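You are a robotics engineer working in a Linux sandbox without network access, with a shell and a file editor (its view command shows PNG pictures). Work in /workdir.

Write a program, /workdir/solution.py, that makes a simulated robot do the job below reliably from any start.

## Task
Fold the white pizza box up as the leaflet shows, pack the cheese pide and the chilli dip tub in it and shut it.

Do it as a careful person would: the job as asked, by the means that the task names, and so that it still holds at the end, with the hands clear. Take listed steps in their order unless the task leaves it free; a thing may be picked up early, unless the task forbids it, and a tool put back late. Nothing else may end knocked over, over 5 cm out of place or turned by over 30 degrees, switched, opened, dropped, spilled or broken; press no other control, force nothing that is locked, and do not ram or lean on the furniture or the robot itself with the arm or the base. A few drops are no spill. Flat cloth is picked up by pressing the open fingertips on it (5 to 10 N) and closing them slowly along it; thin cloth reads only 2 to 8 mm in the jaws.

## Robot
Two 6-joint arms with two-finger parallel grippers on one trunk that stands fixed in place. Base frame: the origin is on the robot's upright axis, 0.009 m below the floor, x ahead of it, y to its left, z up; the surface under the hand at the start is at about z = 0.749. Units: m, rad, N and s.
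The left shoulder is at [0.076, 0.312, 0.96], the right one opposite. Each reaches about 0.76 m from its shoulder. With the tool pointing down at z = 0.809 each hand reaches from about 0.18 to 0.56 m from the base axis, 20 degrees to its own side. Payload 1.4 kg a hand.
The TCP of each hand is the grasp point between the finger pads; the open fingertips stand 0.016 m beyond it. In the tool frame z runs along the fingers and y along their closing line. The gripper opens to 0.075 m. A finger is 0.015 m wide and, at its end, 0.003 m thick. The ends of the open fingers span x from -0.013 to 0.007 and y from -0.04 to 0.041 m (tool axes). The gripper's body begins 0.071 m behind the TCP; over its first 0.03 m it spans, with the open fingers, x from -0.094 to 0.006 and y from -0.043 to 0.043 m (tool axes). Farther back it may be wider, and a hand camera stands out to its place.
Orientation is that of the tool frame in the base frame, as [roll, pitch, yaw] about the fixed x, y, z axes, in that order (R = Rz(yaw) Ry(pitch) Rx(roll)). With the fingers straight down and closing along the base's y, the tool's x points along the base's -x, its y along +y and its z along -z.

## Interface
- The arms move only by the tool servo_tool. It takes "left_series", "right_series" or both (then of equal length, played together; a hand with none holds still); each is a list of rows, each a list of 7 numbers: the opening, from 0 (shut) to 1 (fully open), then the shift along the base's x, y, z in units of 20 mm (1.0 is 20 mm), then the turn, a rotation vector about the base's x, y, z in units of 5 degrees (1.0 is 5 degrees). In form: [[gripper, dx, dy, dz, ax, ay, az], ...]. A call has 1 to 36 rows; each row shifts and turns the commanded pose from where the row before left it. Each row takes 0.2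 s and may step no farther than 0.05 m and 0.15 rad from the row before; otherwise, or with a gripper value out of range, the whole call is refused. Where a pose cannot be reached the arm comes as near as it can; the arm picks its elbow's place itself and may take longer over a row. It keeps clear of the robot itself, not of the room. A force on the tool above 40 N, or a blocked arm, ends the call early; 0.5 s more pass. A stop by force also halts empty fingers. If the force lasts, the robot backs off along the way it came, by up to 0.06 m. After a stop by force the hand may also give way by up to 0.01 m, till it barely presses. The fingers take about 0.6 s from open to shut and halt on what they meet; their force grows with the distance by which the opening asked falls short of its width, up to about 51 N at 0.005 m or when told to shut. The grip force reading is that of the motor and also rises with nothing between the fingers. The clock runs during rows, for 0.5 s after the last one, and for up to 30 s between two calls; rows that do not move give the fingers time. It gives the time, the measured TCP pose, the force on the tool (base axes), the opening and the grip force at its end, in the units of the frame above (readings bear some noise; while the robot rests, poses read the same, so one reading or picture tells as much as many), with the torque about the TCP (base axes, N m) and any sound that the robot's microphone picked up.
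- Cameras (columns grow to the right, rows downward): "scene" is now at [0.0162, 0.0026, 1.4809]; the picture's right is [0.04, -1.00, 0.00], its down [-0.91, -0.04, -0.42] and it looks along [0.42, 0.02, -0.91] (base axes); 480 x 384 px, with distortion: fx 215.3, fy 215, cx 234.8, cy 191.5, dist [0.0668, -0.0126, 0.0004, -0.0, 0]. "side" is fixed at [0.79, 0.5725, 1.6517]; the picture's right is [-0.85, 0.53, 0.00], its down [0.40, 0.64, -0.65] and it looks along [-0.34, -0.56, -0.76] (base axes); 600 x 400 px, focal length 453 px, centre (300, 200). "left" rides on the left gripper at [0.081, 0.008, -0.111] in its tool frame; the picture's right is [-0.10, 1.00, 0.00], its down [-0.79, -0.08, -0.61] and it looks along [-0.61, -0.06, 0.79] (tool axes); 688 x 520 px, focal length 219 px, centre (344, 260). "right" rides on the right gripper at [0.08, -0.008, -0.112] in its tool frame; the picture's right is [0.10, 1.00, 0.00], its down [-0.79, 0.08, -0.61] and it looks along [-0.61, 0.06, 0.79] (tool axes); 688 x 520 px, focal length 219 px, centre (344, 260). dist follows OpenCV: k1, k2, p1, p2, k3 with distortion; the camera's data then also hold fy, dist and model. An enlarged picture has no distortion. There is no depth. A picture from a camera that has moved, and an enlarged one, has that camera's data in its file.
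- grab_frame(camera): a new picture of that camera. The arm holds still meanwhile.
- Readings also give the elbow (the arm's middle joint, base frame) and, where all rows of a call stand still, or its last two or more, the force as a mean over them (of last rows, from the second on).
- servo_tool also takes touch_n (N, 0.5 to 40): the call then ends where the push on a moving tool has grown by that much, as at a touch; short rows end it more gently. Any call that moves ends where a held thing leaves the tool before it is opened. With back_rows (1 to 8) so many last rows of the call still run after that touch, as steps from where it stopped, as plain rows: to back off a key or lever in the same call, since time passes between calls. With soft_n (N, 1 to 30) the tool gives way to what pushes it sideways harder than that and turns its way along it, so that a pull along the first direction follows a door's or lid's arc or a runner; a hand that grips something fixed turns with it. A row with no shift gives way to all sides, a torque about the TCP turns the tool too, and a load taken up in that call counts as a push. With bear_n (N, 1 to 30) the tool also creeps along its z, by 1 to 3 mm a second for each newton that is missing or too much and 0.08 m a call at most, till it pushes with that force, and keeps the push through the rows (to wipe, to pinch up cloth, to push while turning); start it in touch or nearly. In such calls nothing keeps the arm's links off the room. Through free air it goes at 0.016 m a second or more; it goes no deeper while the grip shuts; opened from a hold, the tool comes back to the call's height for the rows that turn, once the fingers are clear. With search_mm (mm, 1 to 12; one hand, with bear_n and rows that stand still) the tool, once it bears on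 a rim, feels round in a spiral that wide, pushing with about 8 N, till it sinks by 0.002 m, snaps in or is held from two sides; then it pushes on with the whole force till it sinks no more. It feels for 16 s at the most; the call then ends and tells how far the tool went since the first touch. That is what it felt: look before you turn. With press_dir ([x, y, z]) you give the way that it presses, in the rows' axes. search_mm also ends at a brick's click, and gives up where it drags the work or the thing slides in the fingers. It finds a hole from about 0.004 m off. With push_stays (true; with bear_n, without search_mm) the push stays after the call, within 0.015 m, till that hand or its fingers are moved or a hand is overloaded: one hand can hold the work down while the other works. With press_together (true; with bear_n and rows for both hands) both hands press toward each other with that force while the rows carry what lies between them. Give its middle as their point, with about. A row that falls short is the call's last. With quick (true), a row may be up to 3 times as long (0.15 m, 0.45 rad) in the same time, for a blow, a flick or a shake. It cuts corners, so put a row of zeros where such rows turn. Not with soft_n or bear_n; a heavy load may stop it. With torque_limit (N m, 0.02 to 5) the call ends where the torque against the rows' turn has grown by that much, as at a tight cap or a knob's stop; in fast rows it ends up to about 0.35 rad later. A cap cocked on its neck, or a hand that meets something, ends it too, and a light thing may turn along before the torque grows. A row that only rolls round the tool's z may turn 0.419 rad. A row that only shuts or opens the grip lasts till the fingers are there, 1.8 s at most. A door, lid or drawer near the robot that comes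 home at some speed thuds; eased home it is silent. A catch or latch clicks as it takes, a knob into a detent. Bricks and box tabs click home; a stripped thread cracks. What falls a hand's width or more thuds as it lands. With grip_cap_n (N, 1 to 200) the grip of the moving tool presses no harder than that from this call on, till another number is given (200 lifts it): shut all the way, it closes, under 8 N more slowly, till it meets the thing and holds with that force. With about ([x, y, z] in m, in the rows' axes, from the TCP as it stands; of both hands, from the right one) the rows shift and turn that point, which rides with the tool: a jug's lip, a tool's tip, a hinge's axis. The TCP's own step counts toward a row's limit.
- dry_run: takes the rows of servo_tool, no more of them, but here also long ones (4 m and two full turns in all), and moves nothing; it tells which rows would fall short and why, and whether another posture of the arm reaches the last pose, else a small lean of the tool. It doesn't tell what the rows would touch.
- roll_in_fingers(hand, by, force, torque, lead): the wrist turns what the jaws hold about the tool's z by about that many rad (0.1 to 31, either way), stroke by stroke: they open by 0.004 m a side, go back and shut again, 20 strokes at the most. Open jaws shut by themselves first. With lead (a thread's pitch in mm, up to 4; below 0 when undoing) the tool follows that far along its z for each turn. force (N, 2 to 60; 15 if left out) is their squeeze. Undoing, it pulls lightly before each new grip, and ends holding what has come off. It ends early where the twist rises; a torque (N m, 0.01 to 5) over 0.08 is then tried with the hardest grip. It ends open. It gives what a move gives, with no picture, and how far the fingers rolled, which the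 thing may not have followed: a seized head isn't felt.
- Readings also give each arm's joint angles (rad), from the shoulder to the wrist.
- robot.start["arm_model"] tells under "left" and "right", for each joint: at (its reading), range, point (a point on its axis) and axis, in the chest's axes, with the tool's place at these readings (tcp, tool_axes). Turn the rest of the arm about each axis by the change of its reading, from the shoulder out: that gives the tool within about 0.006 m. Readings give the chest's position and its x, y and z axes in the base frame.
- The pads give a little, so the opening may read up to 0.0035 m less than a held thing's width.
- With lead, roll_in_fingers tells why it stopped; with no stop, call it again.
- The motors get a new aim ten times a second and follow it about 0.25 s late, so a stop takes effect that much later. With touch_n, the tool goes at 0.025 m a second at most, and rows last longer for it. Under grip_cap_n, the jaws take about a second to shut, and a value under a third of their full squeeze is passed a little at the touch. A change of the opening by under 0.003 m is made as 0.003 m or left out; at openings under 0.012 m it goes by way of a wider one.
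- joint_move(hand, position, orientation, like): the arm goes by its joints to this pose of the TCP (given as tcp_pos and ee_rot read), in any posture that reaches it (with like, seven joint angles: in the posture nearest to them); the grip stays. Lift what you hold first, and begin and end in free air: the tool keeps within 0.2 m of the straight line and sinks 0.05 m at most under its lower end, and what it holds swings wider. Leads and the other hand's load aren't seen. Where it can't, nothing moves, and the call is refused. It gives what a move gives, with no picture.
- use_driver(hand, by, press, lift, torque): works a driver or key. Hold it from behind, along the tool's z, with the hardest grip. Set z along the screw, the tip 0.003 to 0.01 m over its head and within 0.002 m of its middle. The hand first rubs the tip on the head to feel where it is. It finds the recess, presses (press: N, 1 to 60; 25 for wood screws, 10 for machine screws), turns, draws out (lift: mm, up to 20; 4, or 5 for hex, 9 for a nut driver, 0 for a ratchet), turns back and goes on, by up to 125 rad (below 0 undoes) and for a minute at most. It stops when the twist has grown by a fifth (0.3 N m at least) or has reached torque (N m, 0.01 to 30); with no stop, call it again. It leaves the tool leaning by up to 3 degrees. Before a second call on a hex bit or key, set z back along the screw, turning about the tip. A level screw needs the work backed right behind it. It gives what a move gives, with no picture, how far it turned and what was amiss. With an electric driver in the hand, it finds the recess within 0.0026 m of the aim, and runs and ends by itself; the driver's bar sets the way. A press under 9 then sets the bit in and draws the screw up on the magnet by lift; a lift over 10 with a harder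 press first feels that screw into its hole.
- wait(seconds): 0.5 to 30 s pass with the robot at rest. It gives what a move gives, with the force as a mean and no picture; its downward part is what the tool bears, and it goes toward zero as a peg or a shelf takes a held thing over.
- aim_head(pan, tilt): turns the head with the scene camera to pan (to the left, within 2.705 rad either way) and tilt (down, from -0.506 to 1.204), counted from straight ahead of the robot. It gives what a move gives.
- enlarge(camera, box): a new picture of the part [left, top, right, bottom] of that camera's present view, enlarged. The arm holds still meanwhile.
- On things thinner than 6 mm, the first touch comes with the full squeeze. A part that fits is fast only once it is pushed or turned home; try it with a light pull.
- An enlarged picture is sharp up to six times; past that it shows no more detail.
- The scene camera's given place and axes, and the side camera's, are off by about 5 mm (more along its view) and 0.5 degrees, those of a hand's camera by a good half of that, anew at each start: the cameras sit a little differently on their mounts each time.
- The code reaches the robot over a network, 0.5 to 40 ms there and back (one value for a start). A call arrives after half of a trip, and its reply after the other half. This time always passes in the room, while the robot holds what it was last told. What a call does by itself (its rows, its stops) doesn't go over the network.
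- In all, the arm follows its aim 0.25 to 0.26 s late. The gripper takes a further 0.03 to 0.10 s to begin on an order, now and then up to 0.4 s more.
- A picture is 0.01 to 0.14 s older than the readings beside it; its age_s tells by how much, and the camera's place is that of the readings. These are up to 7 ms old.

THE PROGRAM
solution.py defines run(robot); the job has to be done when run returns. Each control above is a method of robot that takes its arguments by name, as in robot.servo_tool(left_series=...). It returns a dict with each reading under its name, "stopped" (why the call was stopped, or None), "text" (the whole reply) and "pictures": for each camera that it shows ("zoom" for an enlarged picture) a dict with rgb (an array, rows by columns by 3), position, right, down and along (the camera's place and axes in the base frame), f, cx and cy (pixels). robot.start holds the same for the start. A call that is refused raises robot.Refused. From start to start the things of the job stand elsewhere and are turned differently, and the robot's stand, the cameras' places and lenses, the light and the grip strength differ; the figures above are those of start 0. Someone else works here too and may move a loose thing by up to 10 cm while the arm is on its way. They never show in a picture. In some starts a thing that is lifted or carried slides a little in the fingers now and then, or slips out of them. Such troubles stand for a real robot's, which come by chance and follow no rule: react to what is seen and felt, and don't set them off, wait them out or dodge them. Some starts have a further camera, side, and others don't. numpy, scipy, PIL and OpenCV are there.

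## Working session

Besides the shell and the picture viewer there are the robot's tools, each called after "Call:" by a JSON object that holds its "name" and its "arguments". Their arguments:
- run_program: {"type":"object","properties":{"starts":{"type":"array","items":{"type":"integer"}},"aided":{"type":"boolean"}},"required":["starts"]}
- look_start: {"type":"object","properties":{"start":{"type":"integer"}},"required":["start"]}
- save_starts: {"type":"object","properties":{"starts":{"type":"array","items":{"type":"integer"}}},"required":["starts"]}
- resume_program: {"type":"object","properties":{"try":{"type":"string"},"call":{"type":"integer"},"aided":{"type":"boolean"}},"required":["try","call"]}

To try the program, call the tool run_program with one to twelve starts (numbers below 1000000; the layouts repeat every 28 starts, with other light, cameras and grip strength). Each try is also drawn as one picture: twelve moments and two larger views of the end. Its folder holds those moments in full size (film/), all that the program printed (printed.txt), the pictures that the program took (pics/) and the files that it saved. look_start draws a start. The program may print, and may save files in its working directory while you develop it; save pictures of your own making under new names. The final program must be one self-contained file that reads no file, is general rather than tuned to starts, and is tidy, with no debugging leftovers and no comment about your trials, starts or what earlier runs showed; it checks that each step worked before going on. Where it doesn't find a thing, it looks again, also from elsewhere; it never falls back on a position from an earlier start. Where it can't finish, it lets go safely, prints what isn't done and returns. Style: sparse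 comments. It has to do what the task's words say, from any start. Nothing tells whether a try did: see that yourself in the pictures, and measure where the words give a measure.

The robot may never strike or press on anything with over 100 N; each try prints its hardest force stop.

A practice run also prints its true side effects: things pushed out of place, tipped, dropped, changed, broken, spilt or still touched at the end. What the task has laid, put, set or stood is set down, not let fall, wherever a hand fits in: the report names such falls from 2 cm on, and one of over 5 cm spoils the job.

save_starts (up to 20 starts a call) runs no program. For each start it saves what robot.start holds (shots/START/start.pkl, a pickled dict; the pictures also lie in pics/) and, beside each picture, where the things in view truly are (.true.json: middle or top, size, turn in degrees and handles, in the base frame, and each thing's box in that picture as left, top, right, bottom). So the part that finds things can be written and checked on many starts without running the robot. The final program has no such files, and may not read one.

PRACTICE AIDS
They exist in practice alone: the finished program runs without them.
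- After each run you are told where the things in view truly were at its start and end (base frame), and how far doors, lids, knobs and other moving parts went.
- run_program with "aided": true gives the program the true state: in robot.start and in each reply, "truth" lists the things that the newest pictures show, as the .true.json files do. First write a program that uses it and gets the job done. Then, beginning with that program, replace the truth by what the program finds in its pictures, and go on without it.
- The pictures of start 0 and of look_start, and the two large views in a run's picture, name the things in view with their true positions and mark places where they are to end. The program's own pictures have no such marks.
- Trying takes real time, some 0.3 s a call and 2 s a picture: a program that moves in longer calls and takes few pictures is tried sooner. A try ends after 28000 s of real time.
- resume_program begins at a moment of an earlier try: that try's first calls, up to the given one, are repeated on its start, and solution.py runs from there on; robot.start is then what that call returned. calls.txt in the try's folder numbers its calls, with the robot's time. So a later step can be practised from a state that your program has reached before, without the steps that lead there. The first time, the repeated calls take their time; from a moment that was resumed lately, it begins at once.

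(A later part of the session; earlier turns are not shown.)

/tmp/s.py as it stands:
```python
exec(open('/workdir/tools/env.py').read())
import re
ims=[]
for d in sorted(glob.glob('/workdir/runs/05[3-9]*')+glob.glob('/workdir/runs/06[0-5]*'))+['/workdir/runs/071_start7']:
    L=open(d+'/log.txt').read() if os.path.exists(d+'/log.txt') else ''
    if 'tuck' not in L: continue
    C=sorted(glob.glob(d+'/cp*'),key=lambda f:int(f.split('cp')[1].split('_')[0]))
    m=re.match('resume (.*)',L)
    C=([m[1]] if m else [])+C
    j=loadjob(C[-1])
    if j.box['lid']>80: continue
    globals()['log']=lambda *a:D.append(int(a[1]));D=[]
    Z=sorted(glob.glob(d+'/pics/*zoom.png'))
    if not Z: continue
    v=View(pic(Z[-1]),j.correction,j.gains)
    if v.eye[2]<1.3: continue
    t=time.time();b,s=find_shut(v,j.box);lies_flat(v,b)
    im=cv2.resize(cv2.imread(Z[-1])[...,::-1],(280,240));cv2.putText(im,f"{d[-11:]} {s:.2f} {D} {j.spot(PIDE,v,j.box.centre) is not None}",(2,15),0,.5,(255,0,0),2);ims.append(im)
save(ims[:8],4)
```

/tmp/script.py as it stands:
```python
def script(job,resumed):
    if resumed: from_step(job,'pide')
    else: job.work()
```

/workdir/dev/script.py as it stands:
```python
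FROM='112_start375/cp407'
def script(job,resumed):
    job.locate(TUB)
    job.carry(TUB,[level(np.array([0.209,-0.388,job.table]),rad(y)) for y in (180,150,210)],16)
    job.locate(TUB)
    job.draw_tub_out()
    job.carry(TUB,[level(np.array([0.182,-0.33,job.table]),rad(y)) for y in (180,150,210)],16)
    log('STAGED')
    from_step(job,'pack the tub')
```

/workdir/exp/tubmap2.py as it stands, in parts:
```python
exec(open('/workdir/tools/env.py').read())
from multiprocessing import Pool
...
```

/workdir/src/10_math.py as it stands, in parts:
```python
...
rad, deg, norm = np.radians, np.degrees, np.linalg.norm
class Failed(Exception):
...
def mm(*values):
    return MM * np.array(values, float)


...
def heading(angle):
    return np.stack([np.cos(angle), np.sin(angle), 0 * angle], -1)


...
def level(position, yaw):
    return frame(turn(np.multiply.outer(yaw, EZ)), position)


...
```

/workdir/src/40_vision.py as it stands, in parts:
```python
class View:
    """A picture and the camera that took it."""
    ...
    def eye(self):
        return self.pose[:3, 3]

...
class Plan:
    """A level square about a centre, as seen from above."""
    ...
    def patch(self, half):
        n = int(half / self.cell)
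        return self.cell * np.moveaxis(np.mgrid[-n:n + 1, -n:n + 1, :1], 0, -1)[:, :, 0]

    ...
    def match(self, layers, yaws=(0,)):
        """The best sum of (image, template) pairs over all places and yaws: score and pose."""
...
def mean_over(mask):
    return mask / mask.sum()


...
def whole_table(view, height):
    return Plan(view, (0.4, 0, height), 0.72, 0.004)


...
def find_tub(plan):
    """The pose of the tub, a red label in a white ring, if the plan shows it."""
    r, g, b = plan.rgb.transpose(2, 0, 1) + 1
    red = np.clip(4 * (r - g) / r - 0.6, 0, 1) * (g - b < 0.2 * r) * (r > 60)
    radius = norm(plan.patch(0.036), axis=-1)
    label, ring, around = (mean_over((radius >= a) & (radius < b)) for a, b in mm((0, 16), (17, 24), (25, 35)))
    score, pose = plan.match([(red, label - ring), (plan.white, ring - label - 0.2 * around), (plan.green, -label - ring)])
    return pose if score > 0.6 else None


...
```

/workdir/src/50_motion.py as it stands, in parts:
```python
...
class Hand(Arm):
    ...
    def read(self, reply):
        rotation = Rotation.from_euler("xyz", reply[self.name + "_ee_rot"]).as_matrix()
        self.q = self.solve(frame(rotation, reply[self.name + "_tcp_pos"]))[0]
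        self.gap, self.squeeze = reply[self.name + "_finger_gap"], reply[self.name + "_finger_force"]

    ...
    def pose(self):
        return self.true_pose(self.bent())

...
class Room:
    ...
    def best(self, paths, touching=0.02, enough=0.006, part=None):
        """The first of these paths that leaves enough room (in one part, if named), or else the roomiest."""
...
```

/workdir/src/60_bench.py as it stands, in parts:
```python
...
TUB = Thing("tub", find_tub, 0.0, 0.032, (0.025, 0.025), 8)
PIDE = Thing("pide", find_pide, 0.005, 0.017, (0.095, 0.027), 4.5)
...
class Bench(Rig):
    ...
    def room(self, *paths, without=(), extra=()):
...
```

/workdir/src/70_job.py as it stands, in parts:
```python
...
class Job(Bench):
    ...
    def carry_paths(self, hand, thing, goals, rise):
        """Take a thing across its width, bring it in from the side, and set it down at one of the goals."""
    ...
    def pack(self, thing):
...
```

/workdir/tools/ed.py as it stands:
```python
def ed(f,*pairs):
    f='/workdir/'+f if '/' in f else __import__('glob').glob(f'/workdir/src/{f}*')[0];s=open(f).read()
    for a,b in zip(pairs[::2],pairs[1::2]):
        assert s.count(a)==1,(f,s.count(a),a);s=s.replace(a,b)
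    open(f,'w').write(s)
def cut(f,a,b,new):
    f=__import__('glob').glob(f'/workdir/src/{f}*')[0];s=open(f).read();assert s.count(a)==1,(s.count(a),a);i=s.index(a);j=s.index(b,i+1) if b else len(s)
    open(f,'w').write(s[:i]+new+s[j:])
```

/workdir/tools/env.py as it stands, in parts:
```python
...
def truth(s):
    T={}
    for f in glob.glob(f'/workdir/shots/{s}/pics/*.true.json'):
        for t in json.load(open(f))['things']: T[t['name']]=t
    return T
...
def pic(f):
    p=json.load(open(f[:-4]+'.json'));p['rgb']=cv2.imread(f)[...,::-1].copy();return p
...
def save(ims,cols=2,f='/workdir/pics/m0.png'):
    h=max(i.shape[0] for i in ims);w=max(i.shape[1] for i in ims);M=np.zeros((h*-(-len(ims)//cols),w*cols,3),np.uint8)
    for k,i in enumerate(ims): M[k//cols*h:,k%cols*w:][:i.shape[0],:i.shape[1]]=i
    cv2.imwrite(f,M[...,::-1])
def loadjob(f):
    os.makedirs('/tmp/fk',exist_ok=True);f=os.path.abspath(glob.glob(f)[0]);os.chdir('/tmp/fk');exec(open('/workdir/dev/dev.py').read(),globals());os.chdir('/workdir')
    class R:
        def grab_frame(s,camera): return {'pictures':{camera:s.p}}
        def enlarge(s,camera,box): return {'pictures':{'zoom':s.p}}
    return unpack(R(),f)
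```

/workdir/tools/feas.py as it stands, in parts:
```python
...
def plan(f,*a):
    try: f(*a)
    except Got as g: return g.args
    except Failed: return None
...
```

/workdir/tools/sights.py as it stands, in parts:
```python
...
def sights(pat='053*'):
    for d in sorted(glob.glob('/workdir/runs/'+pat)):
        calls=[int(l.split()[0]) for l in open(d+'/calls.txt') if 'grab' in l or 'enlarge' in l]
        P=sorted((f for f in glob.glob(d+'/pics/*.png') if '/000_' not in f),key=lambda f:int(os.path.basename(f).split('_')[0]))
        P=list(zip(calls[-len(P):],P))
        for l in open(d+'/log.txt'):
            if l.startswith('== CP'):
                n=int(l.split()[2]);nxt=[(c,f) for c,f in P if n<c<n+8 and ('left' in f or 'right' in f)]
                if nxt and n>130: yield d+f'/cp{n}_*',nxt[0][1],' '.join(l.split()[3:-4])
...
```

View /workdir/pics/m0.png

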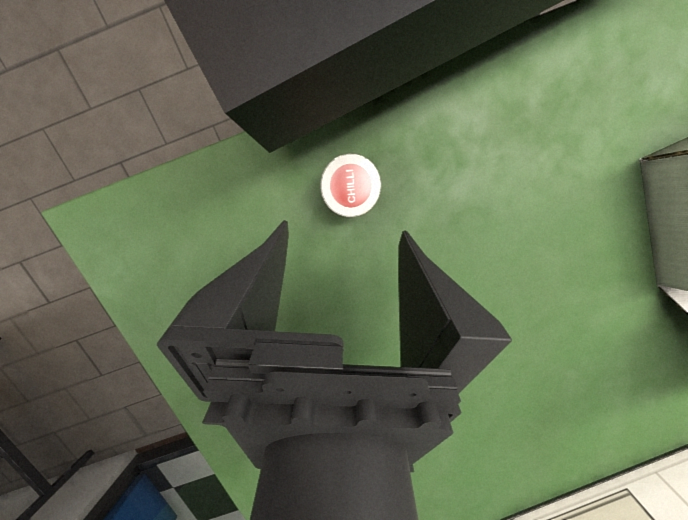

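```bash
cd /workdir && sed -n 1,45p src/40_vision.py; cat > exp/tubdet.py <<'E'
exec(open('/workdir/tools/env.py').read())
def score(plan,a,b0):
    r, g, b = plan.rgb.transpose(2, 0, 1) + 1
    red = np.clip(a * (r - g) / r - b0, 0, 1) * (g - b < 0.2 * r) * (r > 60)
    radius = norm(plan.patch(0.036), axis=-1)
    label, ring, around = (mean_over((radius >= a) & (radius < b)) for a, b in mm((0, 16), (17, 24), (25, 35)))
    s,p=plan.match([(red, label - ring), (plan.white, ring - label - 0.2 * around), (plan.green, -label - ring)])
    return round(float(s),2),p[:2,3].round(3)
f=sorted(glob.glob('runs/113_start375/pics/*right.png'))[-1]
v=View(pic(f));print(v.rgb[172:200:6,336:368:6].reshape(-1,3).round().astype(int).tolist());print(v.white[172:200:6,336:368:6])
P=Plan(v,(0.21,-0.39,0.778),0.145,0.0015);print(score(P,4,.6),score(P,6,.6))
E
python3 exp/tubdet.py; cat runs/102_start346/printed.txt; ls runs/102_start346/pics/*png | tail -22 | xargs -n1 basename | tr '\n' ' '
```

```text
class View:
    """A picture and the camera that took it."""

    def __init__(self, picture, correction=np.eye(4), gains=(1, 1, 1)):
        axes = turn(rotvec(np.array([picture["right"], picture["down"], picture["along"]]).T))
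        self.given = frame(axes, picture["position"])
        self.pose = correction @ self.given
        self.focal = np.array([picture["f"], picture.get("fy", picture["f"])])
        self.middle = np.array([picture["cx"], picture["cy"]])
        self.distortion = picture.get("dist", [0] * 5)
        self.rgb = cv2.GaussianBlur(np.asarray(picture["rgb"], np.float32), (0, 0), 0.7) * np.float32(gains) + 8
        r, g, b = self.rgb.transpose(2, 0, 1)
        self.greenness = np.clip(1 - np.maximum(r, b) / g, 0, 0.25)
        greenish = (self.greenness > 0.06) & (g > 1.15 * b) & (g > 30)
        usual = np.median(np.r_[self.greenness[greenish], 0.12])
        self.green = (greenish & (self.greenness > 0.45 * usual)).astype(np.float32)
        self.card = ((self.rgb.min(2) > 0.68 * self.rgb.max(2)) & (b > 40)) * (1 - self.green)
        self.white = self.card * (b > 85)
        self.paleness = np.log(b) - 2 * self.greenness
        brown = cv2.morphologyEx(cv2.GaussianBlur(np.log(r / b), (0, 0), 0.8), cv2.MORPH_TOPHAT, np.ones((7, 7)))
        self.cuts = cv2.dilate(np.clip(brown / 0.06 - 0.5, 0, 1), np.ones((2, 2)))

    @property
    def eye(self):
        return self.pose[:3, 3]

    def project(self, points):
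        p = (points - self.eye) @ self.pose[:3, :3]
        xy = np.clip(p[..., :2] / np.maximum(p[..., 2:], 1e-3), -1.7, 1.7)
        r2 = dot(xy, xy)[..., None]
        k1, k2, _, _, k3 = self.distortion
        return self.middle + self.focal * xy * (1 + k1 * r2 + k2 * r2 ** 2 + k3 * r2 ** 3)

    def at(self, image, points):
        return sample(image, self.project(points))


def sample(image, pixels):
    if not pixels.size:
        return np.zeros(pixels.shape[:-1] + image.shape[2:])
    grid = (pixels - 0.5).astype(np.float32).reshape(-1, pixels.shape[-2], 2)
    return cv2.remap(image, grid, None, cv2.INTER_LINEAR).reshape(pixels.shape[:-1] + image.shape[2:])


def edge_pixels(view, box, skip=()):
[[247, 178, 170], [246, 164, 158], [252, 198, 189], [260, 214, 205], [262, 230, 222], [261, 248, 243], [248, 164, 155], [247, 162, 154], [256, 209, 204], [256, 219, 212], [263, 230, 222], [261, 247, 240], [246, 156, 147], [249, 158, 148], [259, 242, 232], [257, 218, 211], [262, 226, 218], [263, 245, 238], [250, 160, 149], [244, 144, 136], [258, 217, 208], [258, 210, 201], [263, 223, 214], [263, 241, 233], [250, 162, 152], [238, 130, 121], [251, 188, 179], [256, 217, 211], [263, 206, 197], [258, 210, 201]]
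[[1. 0. 1. 1. 1. 1.]
 [0. 0. 1. 1. 1. 1.]
 [0. 0. 1. 1. 1. 1.]
 [0. 0. 1. 1. 1. 1.]
 [0. 0. 1. 1. 1. 1.]]
(0.81, array([ 0.2 , -0.39])) (1.04, array([ 0.2 , -0.39]))
Trouble (pack the tub): the tub is not where it was seen
The box is folded, packed and shut.
427_zoom.png 428_zoom.png 429_scene.png 430_zoom.png 433_left.png 445_zoom.png 446_scene.png 447_zoom.png 448_zoom.png 449_scene.png 450_zoom.png 453_right.png 457_zoom.png 458_zoom.png 459_scene.png 460_zoom.png 463_right.png 472_zoom.png 473_scene.png 474_zoom.png 477_left.png 491_zoom.png 
```

```bash
cd /workdir && cat > exp/tubdet.py <<'E'
exec(open('/workdir/tools/env.py').read())
def score(plan,v):
    r, g, b = plan.rgb.transpose(2, 0, 1) + 1
    a,b0,w=[(4,.6,0),(6,.6,1),(7,.5,1)][v]
    red = np.clip(a * (r - g) / r - b0, 0, 1) * (g - b < 0.2 * r) * (r > 60)
    if v==2: red=np.clip(8 * (r - g - 0.5*np.maximum(g-b,0)) / r - .5, 0, 1)* (g - b < 0.2 * r)*(r>60)
    radius = norm(plan.patch(0.036), axis=-1)
    label, ring, around = (mean_over((radius >= a) & (radius < b)) for a, b in mm((0, 16), (17, 24), (25, 35)))
    s,p=plan.match([(red, label - ring), (plan.white*(1-w*red), ring - label - 0.2 * around), (plan.green, -label - ring)])
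    return round(float(s),2),p[:3,3]
job=loadjob('runs/112_start375/cp407*');print(job.right.gains,job.left.gains,job.gains)
f=sorted(glob.glob('runs/113_start375/pics/*right.png'))[-1]
P=Plan(View(pic(f),gains=job.right.gains),(0.21,-0.39,0.778),0.145,0.0015);print([score(P,v)[0] for v in range(3)])
def below(v,z):
    d=v.pose[:3,2];return v.eye+d*(z-v.eye[2])/d[2]
pos={'hand':[],'zoom':[],'wide':[]};neg={'hand':[],'zoom':[],'wide':[]}
for d in sorted(glob.glob('runs/10[23]_start*')+glob.glob('runs/111_start*')):
    F=sorted(glob.glob(d+'/pics/*.png'))
    for gains in ((.93,1,1.07),(1.05,1,.95)):
        f=[f for f in F if 'right' in f][-1];v=View(pic(f),gains=gains);P=Plan(v,below(v,.776),.145,.0015);pos['hand'].append([score(P,k)[0] for k in range(3)])
        if min(pos['hand'][-1])<1: print(f,pos['hand'][-1])
        f=[f for f in F if 'left' in f][-2];v=View(pic(f),gains=gains);P=Plan(v,below(v,.776),.145,.0015);neg['hand'].append([score(P,k)[0] for k in range(3)])
        if max(neg['hand'][-1])>.6: print('neg',f,neg['hand'][-1])
        Z=[f for f in F if 'zoom' in f]
        for f,L in ((Z[1],pos),(Z[-2],pos),(Z[-1],neg)):
            v=View(pic(f),gains=gains);P=Plan(v,below(v,.776),.16,.0015);L['zoom'].append([score(P,k)[0] for k in range(3)])
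        f=[f for f in F if 'scene' in f][2];P=whole_table(View(pic(f),gains=gains),.776);S=[score(P,k) for k in range(3)];pos['wide'].append([s for s,_ in S])
        if norm(S[0][1]-S[1][1])+norm(S[0][1]-S[2][1])>.02: print('differ',f,S)
        P.rgb[norm(P.points-S[0][1],axis=-1)<.03]=0;P.white[norm(P.points-S[0][1],axis=-1)<.03]=0;neg['wide'].append([score(P,k)[0] for k in range(3)])
for k in pos: print(k,'pos\n',np.sort(pos[k],0)[:8].T,'\nneg\n',np.sort(neg[k],0)[-8:].T)
save([pic('runs/102_start346/pics/'+n)['rgb'] for n in ('453_right.png','463_right.png')])
E
time python3 exp/tubdet.py
```

```text
[0.959 0.989 1.057] [0.977 0.977 1.049] [0.997 0.997 1.006]
[0.61, 1.14, 1.42]
hand pos
 [[1.02 1.13 1.17 1.19 1.19 1.33 1.43 1.45]
 [1.08 1.15 1.35 1.45 1.45 1.49 1.51 1.53]
 [1.17 1.2  1.36 1.47 1.51 1.55 1.59 1.62]] 
neg
 [[0.34 0.34 0.35 0.35 0.35 0.35 0.37 0.37]
 [0.33 0.33 0.33 0.35 0.35 0.35 0.37 0.37]
 [0.34 0.34 0.35 0.35 0.36 0.37 0.37 0.37]]
zoom pos
 [[0.   0.   0.17 0.18 0.18 0.18 0.18 0.18]
 [0.   0.   0.04 0.1  0.11 0.12 0.13 0.14]
 [0.   0.   0.06 0.14 0.16 0.16 0.16 0.16]] 
neg
 [[1.02 1.05 1.07 1.07 1.08 1.09 1.72 1.79]
 [1.11 1.11 1.11 1.12 1.12 1.13 1.38 1.77]
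 [1.16 1.17 1.17 1.17 1.17 1.18 1.58 1.74]]
wide pos
 [[0.94 1.4  1.43 1.46 1.49 1.49 1.51 1.51]
 [0.92 0.97 0.99 1.03 1.03 1.05 1.09 1.1 ]
 [0.94 1.02 1.03 1.04 1.04 1.06 1.08 1.09]] 
neg
 [[0.48 0.49 0.5  0.51 0.52 0.54 0.55 0.57]
 [0.5  0.51 0.51 0.52 0.54 0.55 0.57 0.64]
 [0.5  0.51 0.52 0.53 0.54 0.55 0.57 0.57]]
real	0m35.891s
user	0m34.376s
sys	0m0.962s
```

View /workdir/pics/m0.png

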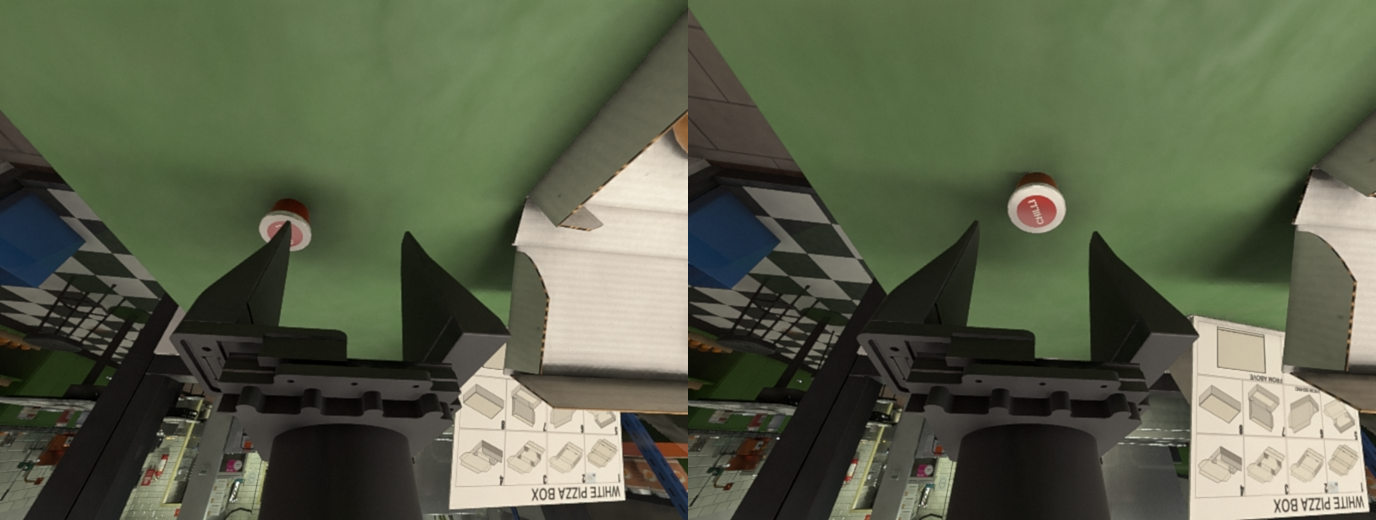

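```bash
cd /workdir && sed -i 's|    d=v.pose\[:3,2\];return|    d=v.pose[:3,:3]@np.r_[(np.array(v.white.shape[::-1])/2-v.middle)/v.focal,1];return|' exp/tubdet.py && sed -i 's|\[(4,.6,0),(6,.6,1),(7,.5,1)\]|[(4,.6,0),(6 if plan.cell<.002 else 4,.6,1),(7,.5,1)]|' exp/tubdet.py && python3 exp/tubdet.py
```

```text
[0.959 0.989 1.057] [0.977 0.977 1.049] [0.997 0.997 1.006]
[0.61, 1.14, 1.42]
hand pos
 [[1.02 1.13 1.17 1.19 1.19 1.33 1.43 1.45]
 [1.08 1.15 1.35 1.45 1.45 1.49 1.51 1.53]
 [1.17 1.2  1.36 1.47 1.51 1.55 1.59 1.62]] 
neg
 [[0.34 0.34 0.35 0.35 0.35 0.35 0.37 0.37]
 [0.33 0.33 0.33 0.35 0.35 0.35 0.37 0.37]
 [0.34 0.34 0.35 0.35 0.36 0.37 0.37 0.37]]
zoom pos
 [[1.6  1.62 1.63 1.63 1.63 1.64 1.64 1.65]
 [1.17 1.29 1.31 1.31 1.37 1.37 1.37 1.39]
 [1.22 1.36 1.4  1.44 1.45 1.49 1.5  1.51]] 
neg
 [[1.02 1.06 1.07 1.08 1.09 1.09 1.74 1.83]
 [1.11 1.11 1.11 1.11 1.12 1.12 1.38 1.8 ]
 [1.16 1.16 1.16 1.17 1.17 1.17 1.59 1.76]]
wide pos
 [[0.94 1.4  1.43 1.46 1.49 1.49 1.51 1.51]
 [1.12 1.35 1.37 1.4  1.42 1.45 1.49 1.49]
 [0.94 1.02 1.03 1.04 1.04 1.06 1.08 1.09]] 
neg
 [[0.48 0.49 0.5  0.51 0.52 0.54 0.55 0.57]
 [0.48 0.48 0.5  0.51 0.52 0.54 0.55 0.57]
 [0.5  0.51 0.52 0.53 0.54 0.55 0.57 0.57]]
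```

```bash
cd /workdir && python3 - <<'E'
exec(open('tools/ed.py').read())
ed('40','red = np.clip(4 * (r - g) / r - 0.6, 0, 1) * (g - b < 0.2 * r) * (r > 60)','''red = np.clip((6 if plan.cell < 0.002 else 4) * (r - g) / r - 0.6, 0, 1) * (g - b < 0.2 * r) * (r > 60)
    white = plan.white * (1 - red)''','(plan.white, ring - label - 0.2 * around)','(white, ring - label - 0.2 * around)')
E
cp dev/script.py /tmp/s.py; tools/build < /tmp/s.py
```

```text
(no output)
```

Call:
{"name": "resume_program", "arguments": {"try": "112_start375", "call": 407, "aided": true}}

```text
start 375: the program ran to its end; ended at 1091 s after 87 calls; force stops 0; side effects: none; picture: runs/114_start375/film.png
truly, at the start (base frame, m): white pizza box middle [0.381, -0.014, 0.746], turned -75.0 degrees; cheese pide middle [0.431, 0.243, 0.761], turned 15.0 degrees; white pizza box inside top [0.382, -0.013, 0.747], turned -75.0 degrees; chilli dip tub middle [0.248, -0.238, 0.76], turned -171.0 degrees; white pizza box inner wall middle [0.24, -0.05, 0.746], turned to -0.0 degrees (shut 90.0, open 0.0); white pizza box wall top middle [0.264, -0.044, 0.746], turned to -0.0 degrees (shut 90.0, open 0.0); white pizza box front wall middle [0.289, -0.037, 0.746], turned to -0.0 degrees (shut 90.0, open 0.0); white pizza box right front ear middle [0.323, -0.178, 0.746], turned to -0.0 degrees (shut 90.0, open 0.0); white pizza box right side middle [0.417, -0.153, 0.746], turned to 0.0 degrees (shut 90.0, open 0.0); white pizza box left front ear middle [0.251, 0.101, 0.746], turned to -0.0 degrees (shut 90.0, open 0.0); pide board middle [0.431, 0.243, 0.747], turned -73.0 degrees; white pizza box back wall middle [0.472, 0.01, 0.746], turned to -0.0 degrees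 (shut 90.0, open 0.0); white pizza box left side middle [0.344, 0.126, 0.746], turned to 0.0 degrees (shut 90.0, open 0.0); white pizza box right back ear middle [0.507, -0.13, 0.746], turned to 0.0 degrees (shut 90.0, open 0.0); white pizza box left back ear middle [0.435, 0.149, 0.746], turned to 0.0 degrees (shut 90.0, open 0.0); white pizza box lid middle [0.558, 0.032, 0.746], turned to -0.0 degrees (shut 90.0, open 0.0)
truly, at the end (base frame, m): white pizza box middle [0.378, 0.0, 0.746], turned -94.0 degrees; cheese pide middle [0.376, 0.012, 0.758], turned -101.0 degrees; white pizza box inside top [0.379, 0.0, 0.747], turned -94.0 degrees; chilli dip tub middle [0.406, -0.074, 0.763], turned -97.0 degrees; pide board middle [0.431, 0.243, 0.747], turned -73.0 degrees
truly, parts that move: white pizza box inner wall turns from 90 (shut) to 0 (open) degrees: -0 at the start, -0 to 92.3 on the way, 92.3 at the end; white pizza box wall top turns from 90 (shut) to 0 (open) degrees: -0 at the start, -0 to 86.8 on the way, 86.8 at the end; white pizza box front wall turns from 90 (shut) to 0 (open) degrees: -0 at the start, -0 to 89.4 on the way, 89.3 at the end; white pizza box right front ear turns from 90 (shut) to 0 (open) degrees: -0 at the start, -0 to 89.6 on the way, 89.6 at the end; white pizza box right side turns from 90 (shut) to 0 (open) degrees: 0 at the start, 0 to 90 on the way, 90 at the end; white pizza box left front ear turns from 90 (shut) to 0 (open) degrees: -0 at the start, -0 to 89.6 on the way, 89.6 at the end; white pizza box back wall turns from 90 (shut) to 0 (open) degrees: -0 at the start, -0 to 90.6 on the way, 87.3 at the end; white pizza box left side turns from 90 (shut) to 0 (open) degrees: 0 at the start, 0 to 89.7 on the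 way, 89.7 at the end
```

```bash
cd /workdir && cut -c1-150 runs/114_start375/log.txt | grep -v '^   look' | sed -n 12,100p
```

```text
   found tub [ 211. -390.] 0 [ 4. -2.] 159.0 0
    plan right 11 #105
   found tub [ 211. -389.] 0 [4. 0.] 159.0 0
     r.down (213 -394 764) e(3 -3 0) F(-1 1 -2) g73 
     r.grip (212 -393 763) e(1 -2 0) F(0 0 0) g46 
   take 46.2 7.2
     r.lift (212 -393 772) e(1 -2 -3) F(0 0 1) g46 
     r.carry (282 -391 777) e(2 -1 -3) F(0 0 1) g46 
     r.lower (283 -392 763) e(3 -2 3) F(-1 0 -2) g46 
     r.leave (287 -392 833) e(1 -1 -2) F(1 0 1) 
   found tub [ 282. -394.] 0 [ 5. -3.] -172.0 0
    plan right 2 #127
   found tub [ 280. -393.] 0 [ 3. -1.] -172.0 0
     r.down (283 -395 765) e(2 0 1) F(-1 0 -1) 
     r.grip (282 -395 763) e(0 0 0) F(0 0 0) g45 
   take 45.4 11.2
     r.lift (283 -395 772) e(2 -1 -4) F(0 0 1) g45 
     r.carry (184 -331 776) e(2 -1 -3) F(1 0 1) g45 
     r.lower (182 -332 763) e(0 -2 3) F(-1 0 -2) g45 
     r.leave (189 -331 834) e(-2 -1 -1) F(1 0 1) 
STAGED
   found tub [ 184. -334.] 0 [ 4. -3.] -172.0 0
    plan right 8 #127
   found tub [ 183. -332.] 0 [ 3. -1.] -172.0 0
     r.down (186 -332 764) e(2 1 1) F(-1 0 -1) 
     r.grip (185 -333 764) e(1 1 0) F(0 0 0) g46 
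   take 46.0 5.4
     r.lift (187 -333 771) e(3 0 -4) F(0 0 1) g46 
     r.carry (282 -336 777) e(2 -3 -2) F(0 0 1) g46 
     r.lower (281 -336 764) e(1 -2 3) F(-1 0 -2) g45 
     r.leave (288 -335 833) e(-1 -1 -3) F(1 0 1) 
   found tub [ 280. -338.] 0 [ 3. -2.] -172.0 0
    plan right 6 #24
   found tub [ 280. -336.] 0 [3. 0.] -172.0 0
     r.down (283 -338 763) e(3 0 -1) F(0 0 2) g72 
     r.grip (281 -338 761) e(1 -1 -2) F(0 0 3) g47 
   take 46.7 8.8
     r.lift (279 -338 772) e(-1 0 -3) F(0 0 4) g47 
     r.carry (409 -73 845) e(1 -2 -1) F(0 0 0) g47 
     r.lower (410 -73 764) e(1 -2 1) F(0 0 -1) g47 
     r.leave (405 -75 834) e(-1 -3 -4) F(0 0 2)  RB=85
   found tub [412. -73.] 0 [4. 0.] -93.0 0
== CP 476 pack the tub t 1039 real 104
    plan right 22 #1
    plan left 13 #1
    sight left 257 256 2.0
     l.down (50 -65 42) e(0 2 5) F(-1 2 -3) g30 r.down (87 175 50) e(2 -1 -3) F(-1 0 0) 
     l.grip (52 -66 40) e(2 1 3) F(0 0 0) g13  box+[3 0 0 0 0]
     r.swing (49 -21 105) e(4 -4 -5) F(-1 -1 -2)  back=91 lid=61 RB=90 box+[1 2 0 1 0]
     l.tuck (54 -66 43) e(4 2 4) F(-1 -1 -2) g9 r.tuck (46 -17 103) e(1 7 3) F(-2 -2 -4)  back=83 lid=69 flap=97 box+[-1 -1  0 -2  0]
     l.lower (52 -71 41) e(2 -3 2) F(0 0 -1) g10 r.lower (46 -27 85) e(1 5 3) F(-2 -1 -5)  back=85 lid=76 flap=95 box+[-4  0  0  0  0]
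     l.enter (51 -70 42) e(1 -2 3) F(-3 2 -4) g11 r.enter (47 -31 71) e(2 4 -2) F(-1 -1 -3)  lid=82
     l.shut (52 -70 43) e(2 -2 4) F(0 1 -2) g10 r.shut (48 -33 61) e(3 4 -3) F(-1 -1 -2)  lid=87 flap=90
     l.leave (89 -94 76) e(-1 1 1) F(0 0 -1)  box+[ 4 -1  0 -2  0]
     r.press (48 -35 44) e(3 3 -1) F(-1 0 -9)  back=88 lid=95 flap=85
     r.leave (66 -41 99) e(1 -2 -6) F(2 0 2) 
   shut? 1.0
    dark 3
== CP 494 shut the box t 1091 real 175
```

```bash
cd /workdir && cat > exp/moved.py <<'E'
exec(open('/workdir/tools/env.py').read())
from multiprocessing import Pool
job=loadjob('runs/112_start375/cp390_*.pkl')
def can(thing,goals,rise):
    hands = sorted(job.hands, key=lambda hand: norm(hand.shoulder - job.places[thing][:3, 3]))
    try: return job.room(without=[thing.name]).best((p for h in hands for p in job.carry_paths(h,thing,goals,rise)),touching=0.034,enough=0.0)
    except Failed: return None
def fake(thing,goals,rise):
    p=can(thing,goals,rise)
    if p is None: raise Failed('X%d'%rise)
    job.places[thing]=goals[0]
    if rise>20: raise Failed('ok')
job.carry=fake;job.look=lambda:job.box;job.locate=lambda t:job.places[t]
def one(a):
    name,x,y,yaw=a;thing={'tub':TUB,'pide':PIDE}[name]
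    job.places={TUB:level(np.array([.35,-.35,job.table]),0.),PIDE:job.box.pose@level(mm(-8,-12,3),rad(-7))}
    job.places[thing]=level(np.array([x,y,job.table+thing.foot]),rad(yaw))
    try: job.pack(thing)
    except Failed as e: return str(e)
xs=np.arange(.2,.66,.045);ys=(-.11,-.135,-.16,-.175,-.19)
with Pool(2) as P:
    R=P.map(one,[('tub',x,y,0.) for x in xs for y in ys]);print(ys)
    for i,x in enumerate(xs): print('%.2f'%x,*R[i*5:i*5+5])
    rng=np.random.default_rng(0);A=[]
    for s in range(28):
        t=truth(s).get('cheese pide')
        if not t: continue
        for k in range(4):
            d=heading(np.array(k*np.pi/2+rng.uniform(-.5,.5)))*.09
            A.append(('pide',t['centre'][0]+d[0],t['centre'][1]+d[1],t['yaw']+rng.uniform(-10,10)))
    R=P.map(one,A,1);print(R.count('ok'),len(R))
    for a,r in zip(A,R):
        if r!='ok': print(np.round(a[1:],2),r)
E
time OMP_NUM_THREADS=1 timeout 560 python3 exp/moved.py; for d in runs/0{85,89,90,95}_start* runs/1{02,03,11}_start*; do ls $d/pics/*.png 2>/dev/null | tail -30 | xargs -n1 basename 2>/dev/null| sed 's/.*_//;s/.png//' | tr '\n' ' ' | grep -o 'left left\|right right' | sed "s|^|$d |"; done
```

```text
(-0.11, -0.135, -0.16, -0.175, -0.19)
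0.20 X16 ok ok ok ok
0.24 ok ok ok ok ok
0.29 ok ok ok ok ok
0.33 ok ok ok ok ok
0.38 ok ok ok ok ok
0.42 ok ok ok ok ok
0.47 ok ok ok ok ok
0.51 ok ok ok ok ok
0.56 X80 X80 ok ok ok
0.60 X80 X80 X80 ok ok
0.65 X80 ok ok ok ok
109 112
[ 0.19  0.4  32.01] X80
[ 0.76  0.37 69.6 ] X12
[  0.54   0.15 173.25] X80
runs/085_start215 right right
runs/103_start359 right right
runs/111_start377 right right
real	0m38.200s
user	1m9.650s
sys	0m0.571s
```

```bash
cd /workdir && tools/final && awk 'length>130' solution.py | wc -l; grep -n '#' solution.py; cp solution.py old/final_115.py; cp -r src old/src_115
```

```text
0
94:    # Errors: joint zeros, joint sag per N m, shoulder mount, camera mount.
```

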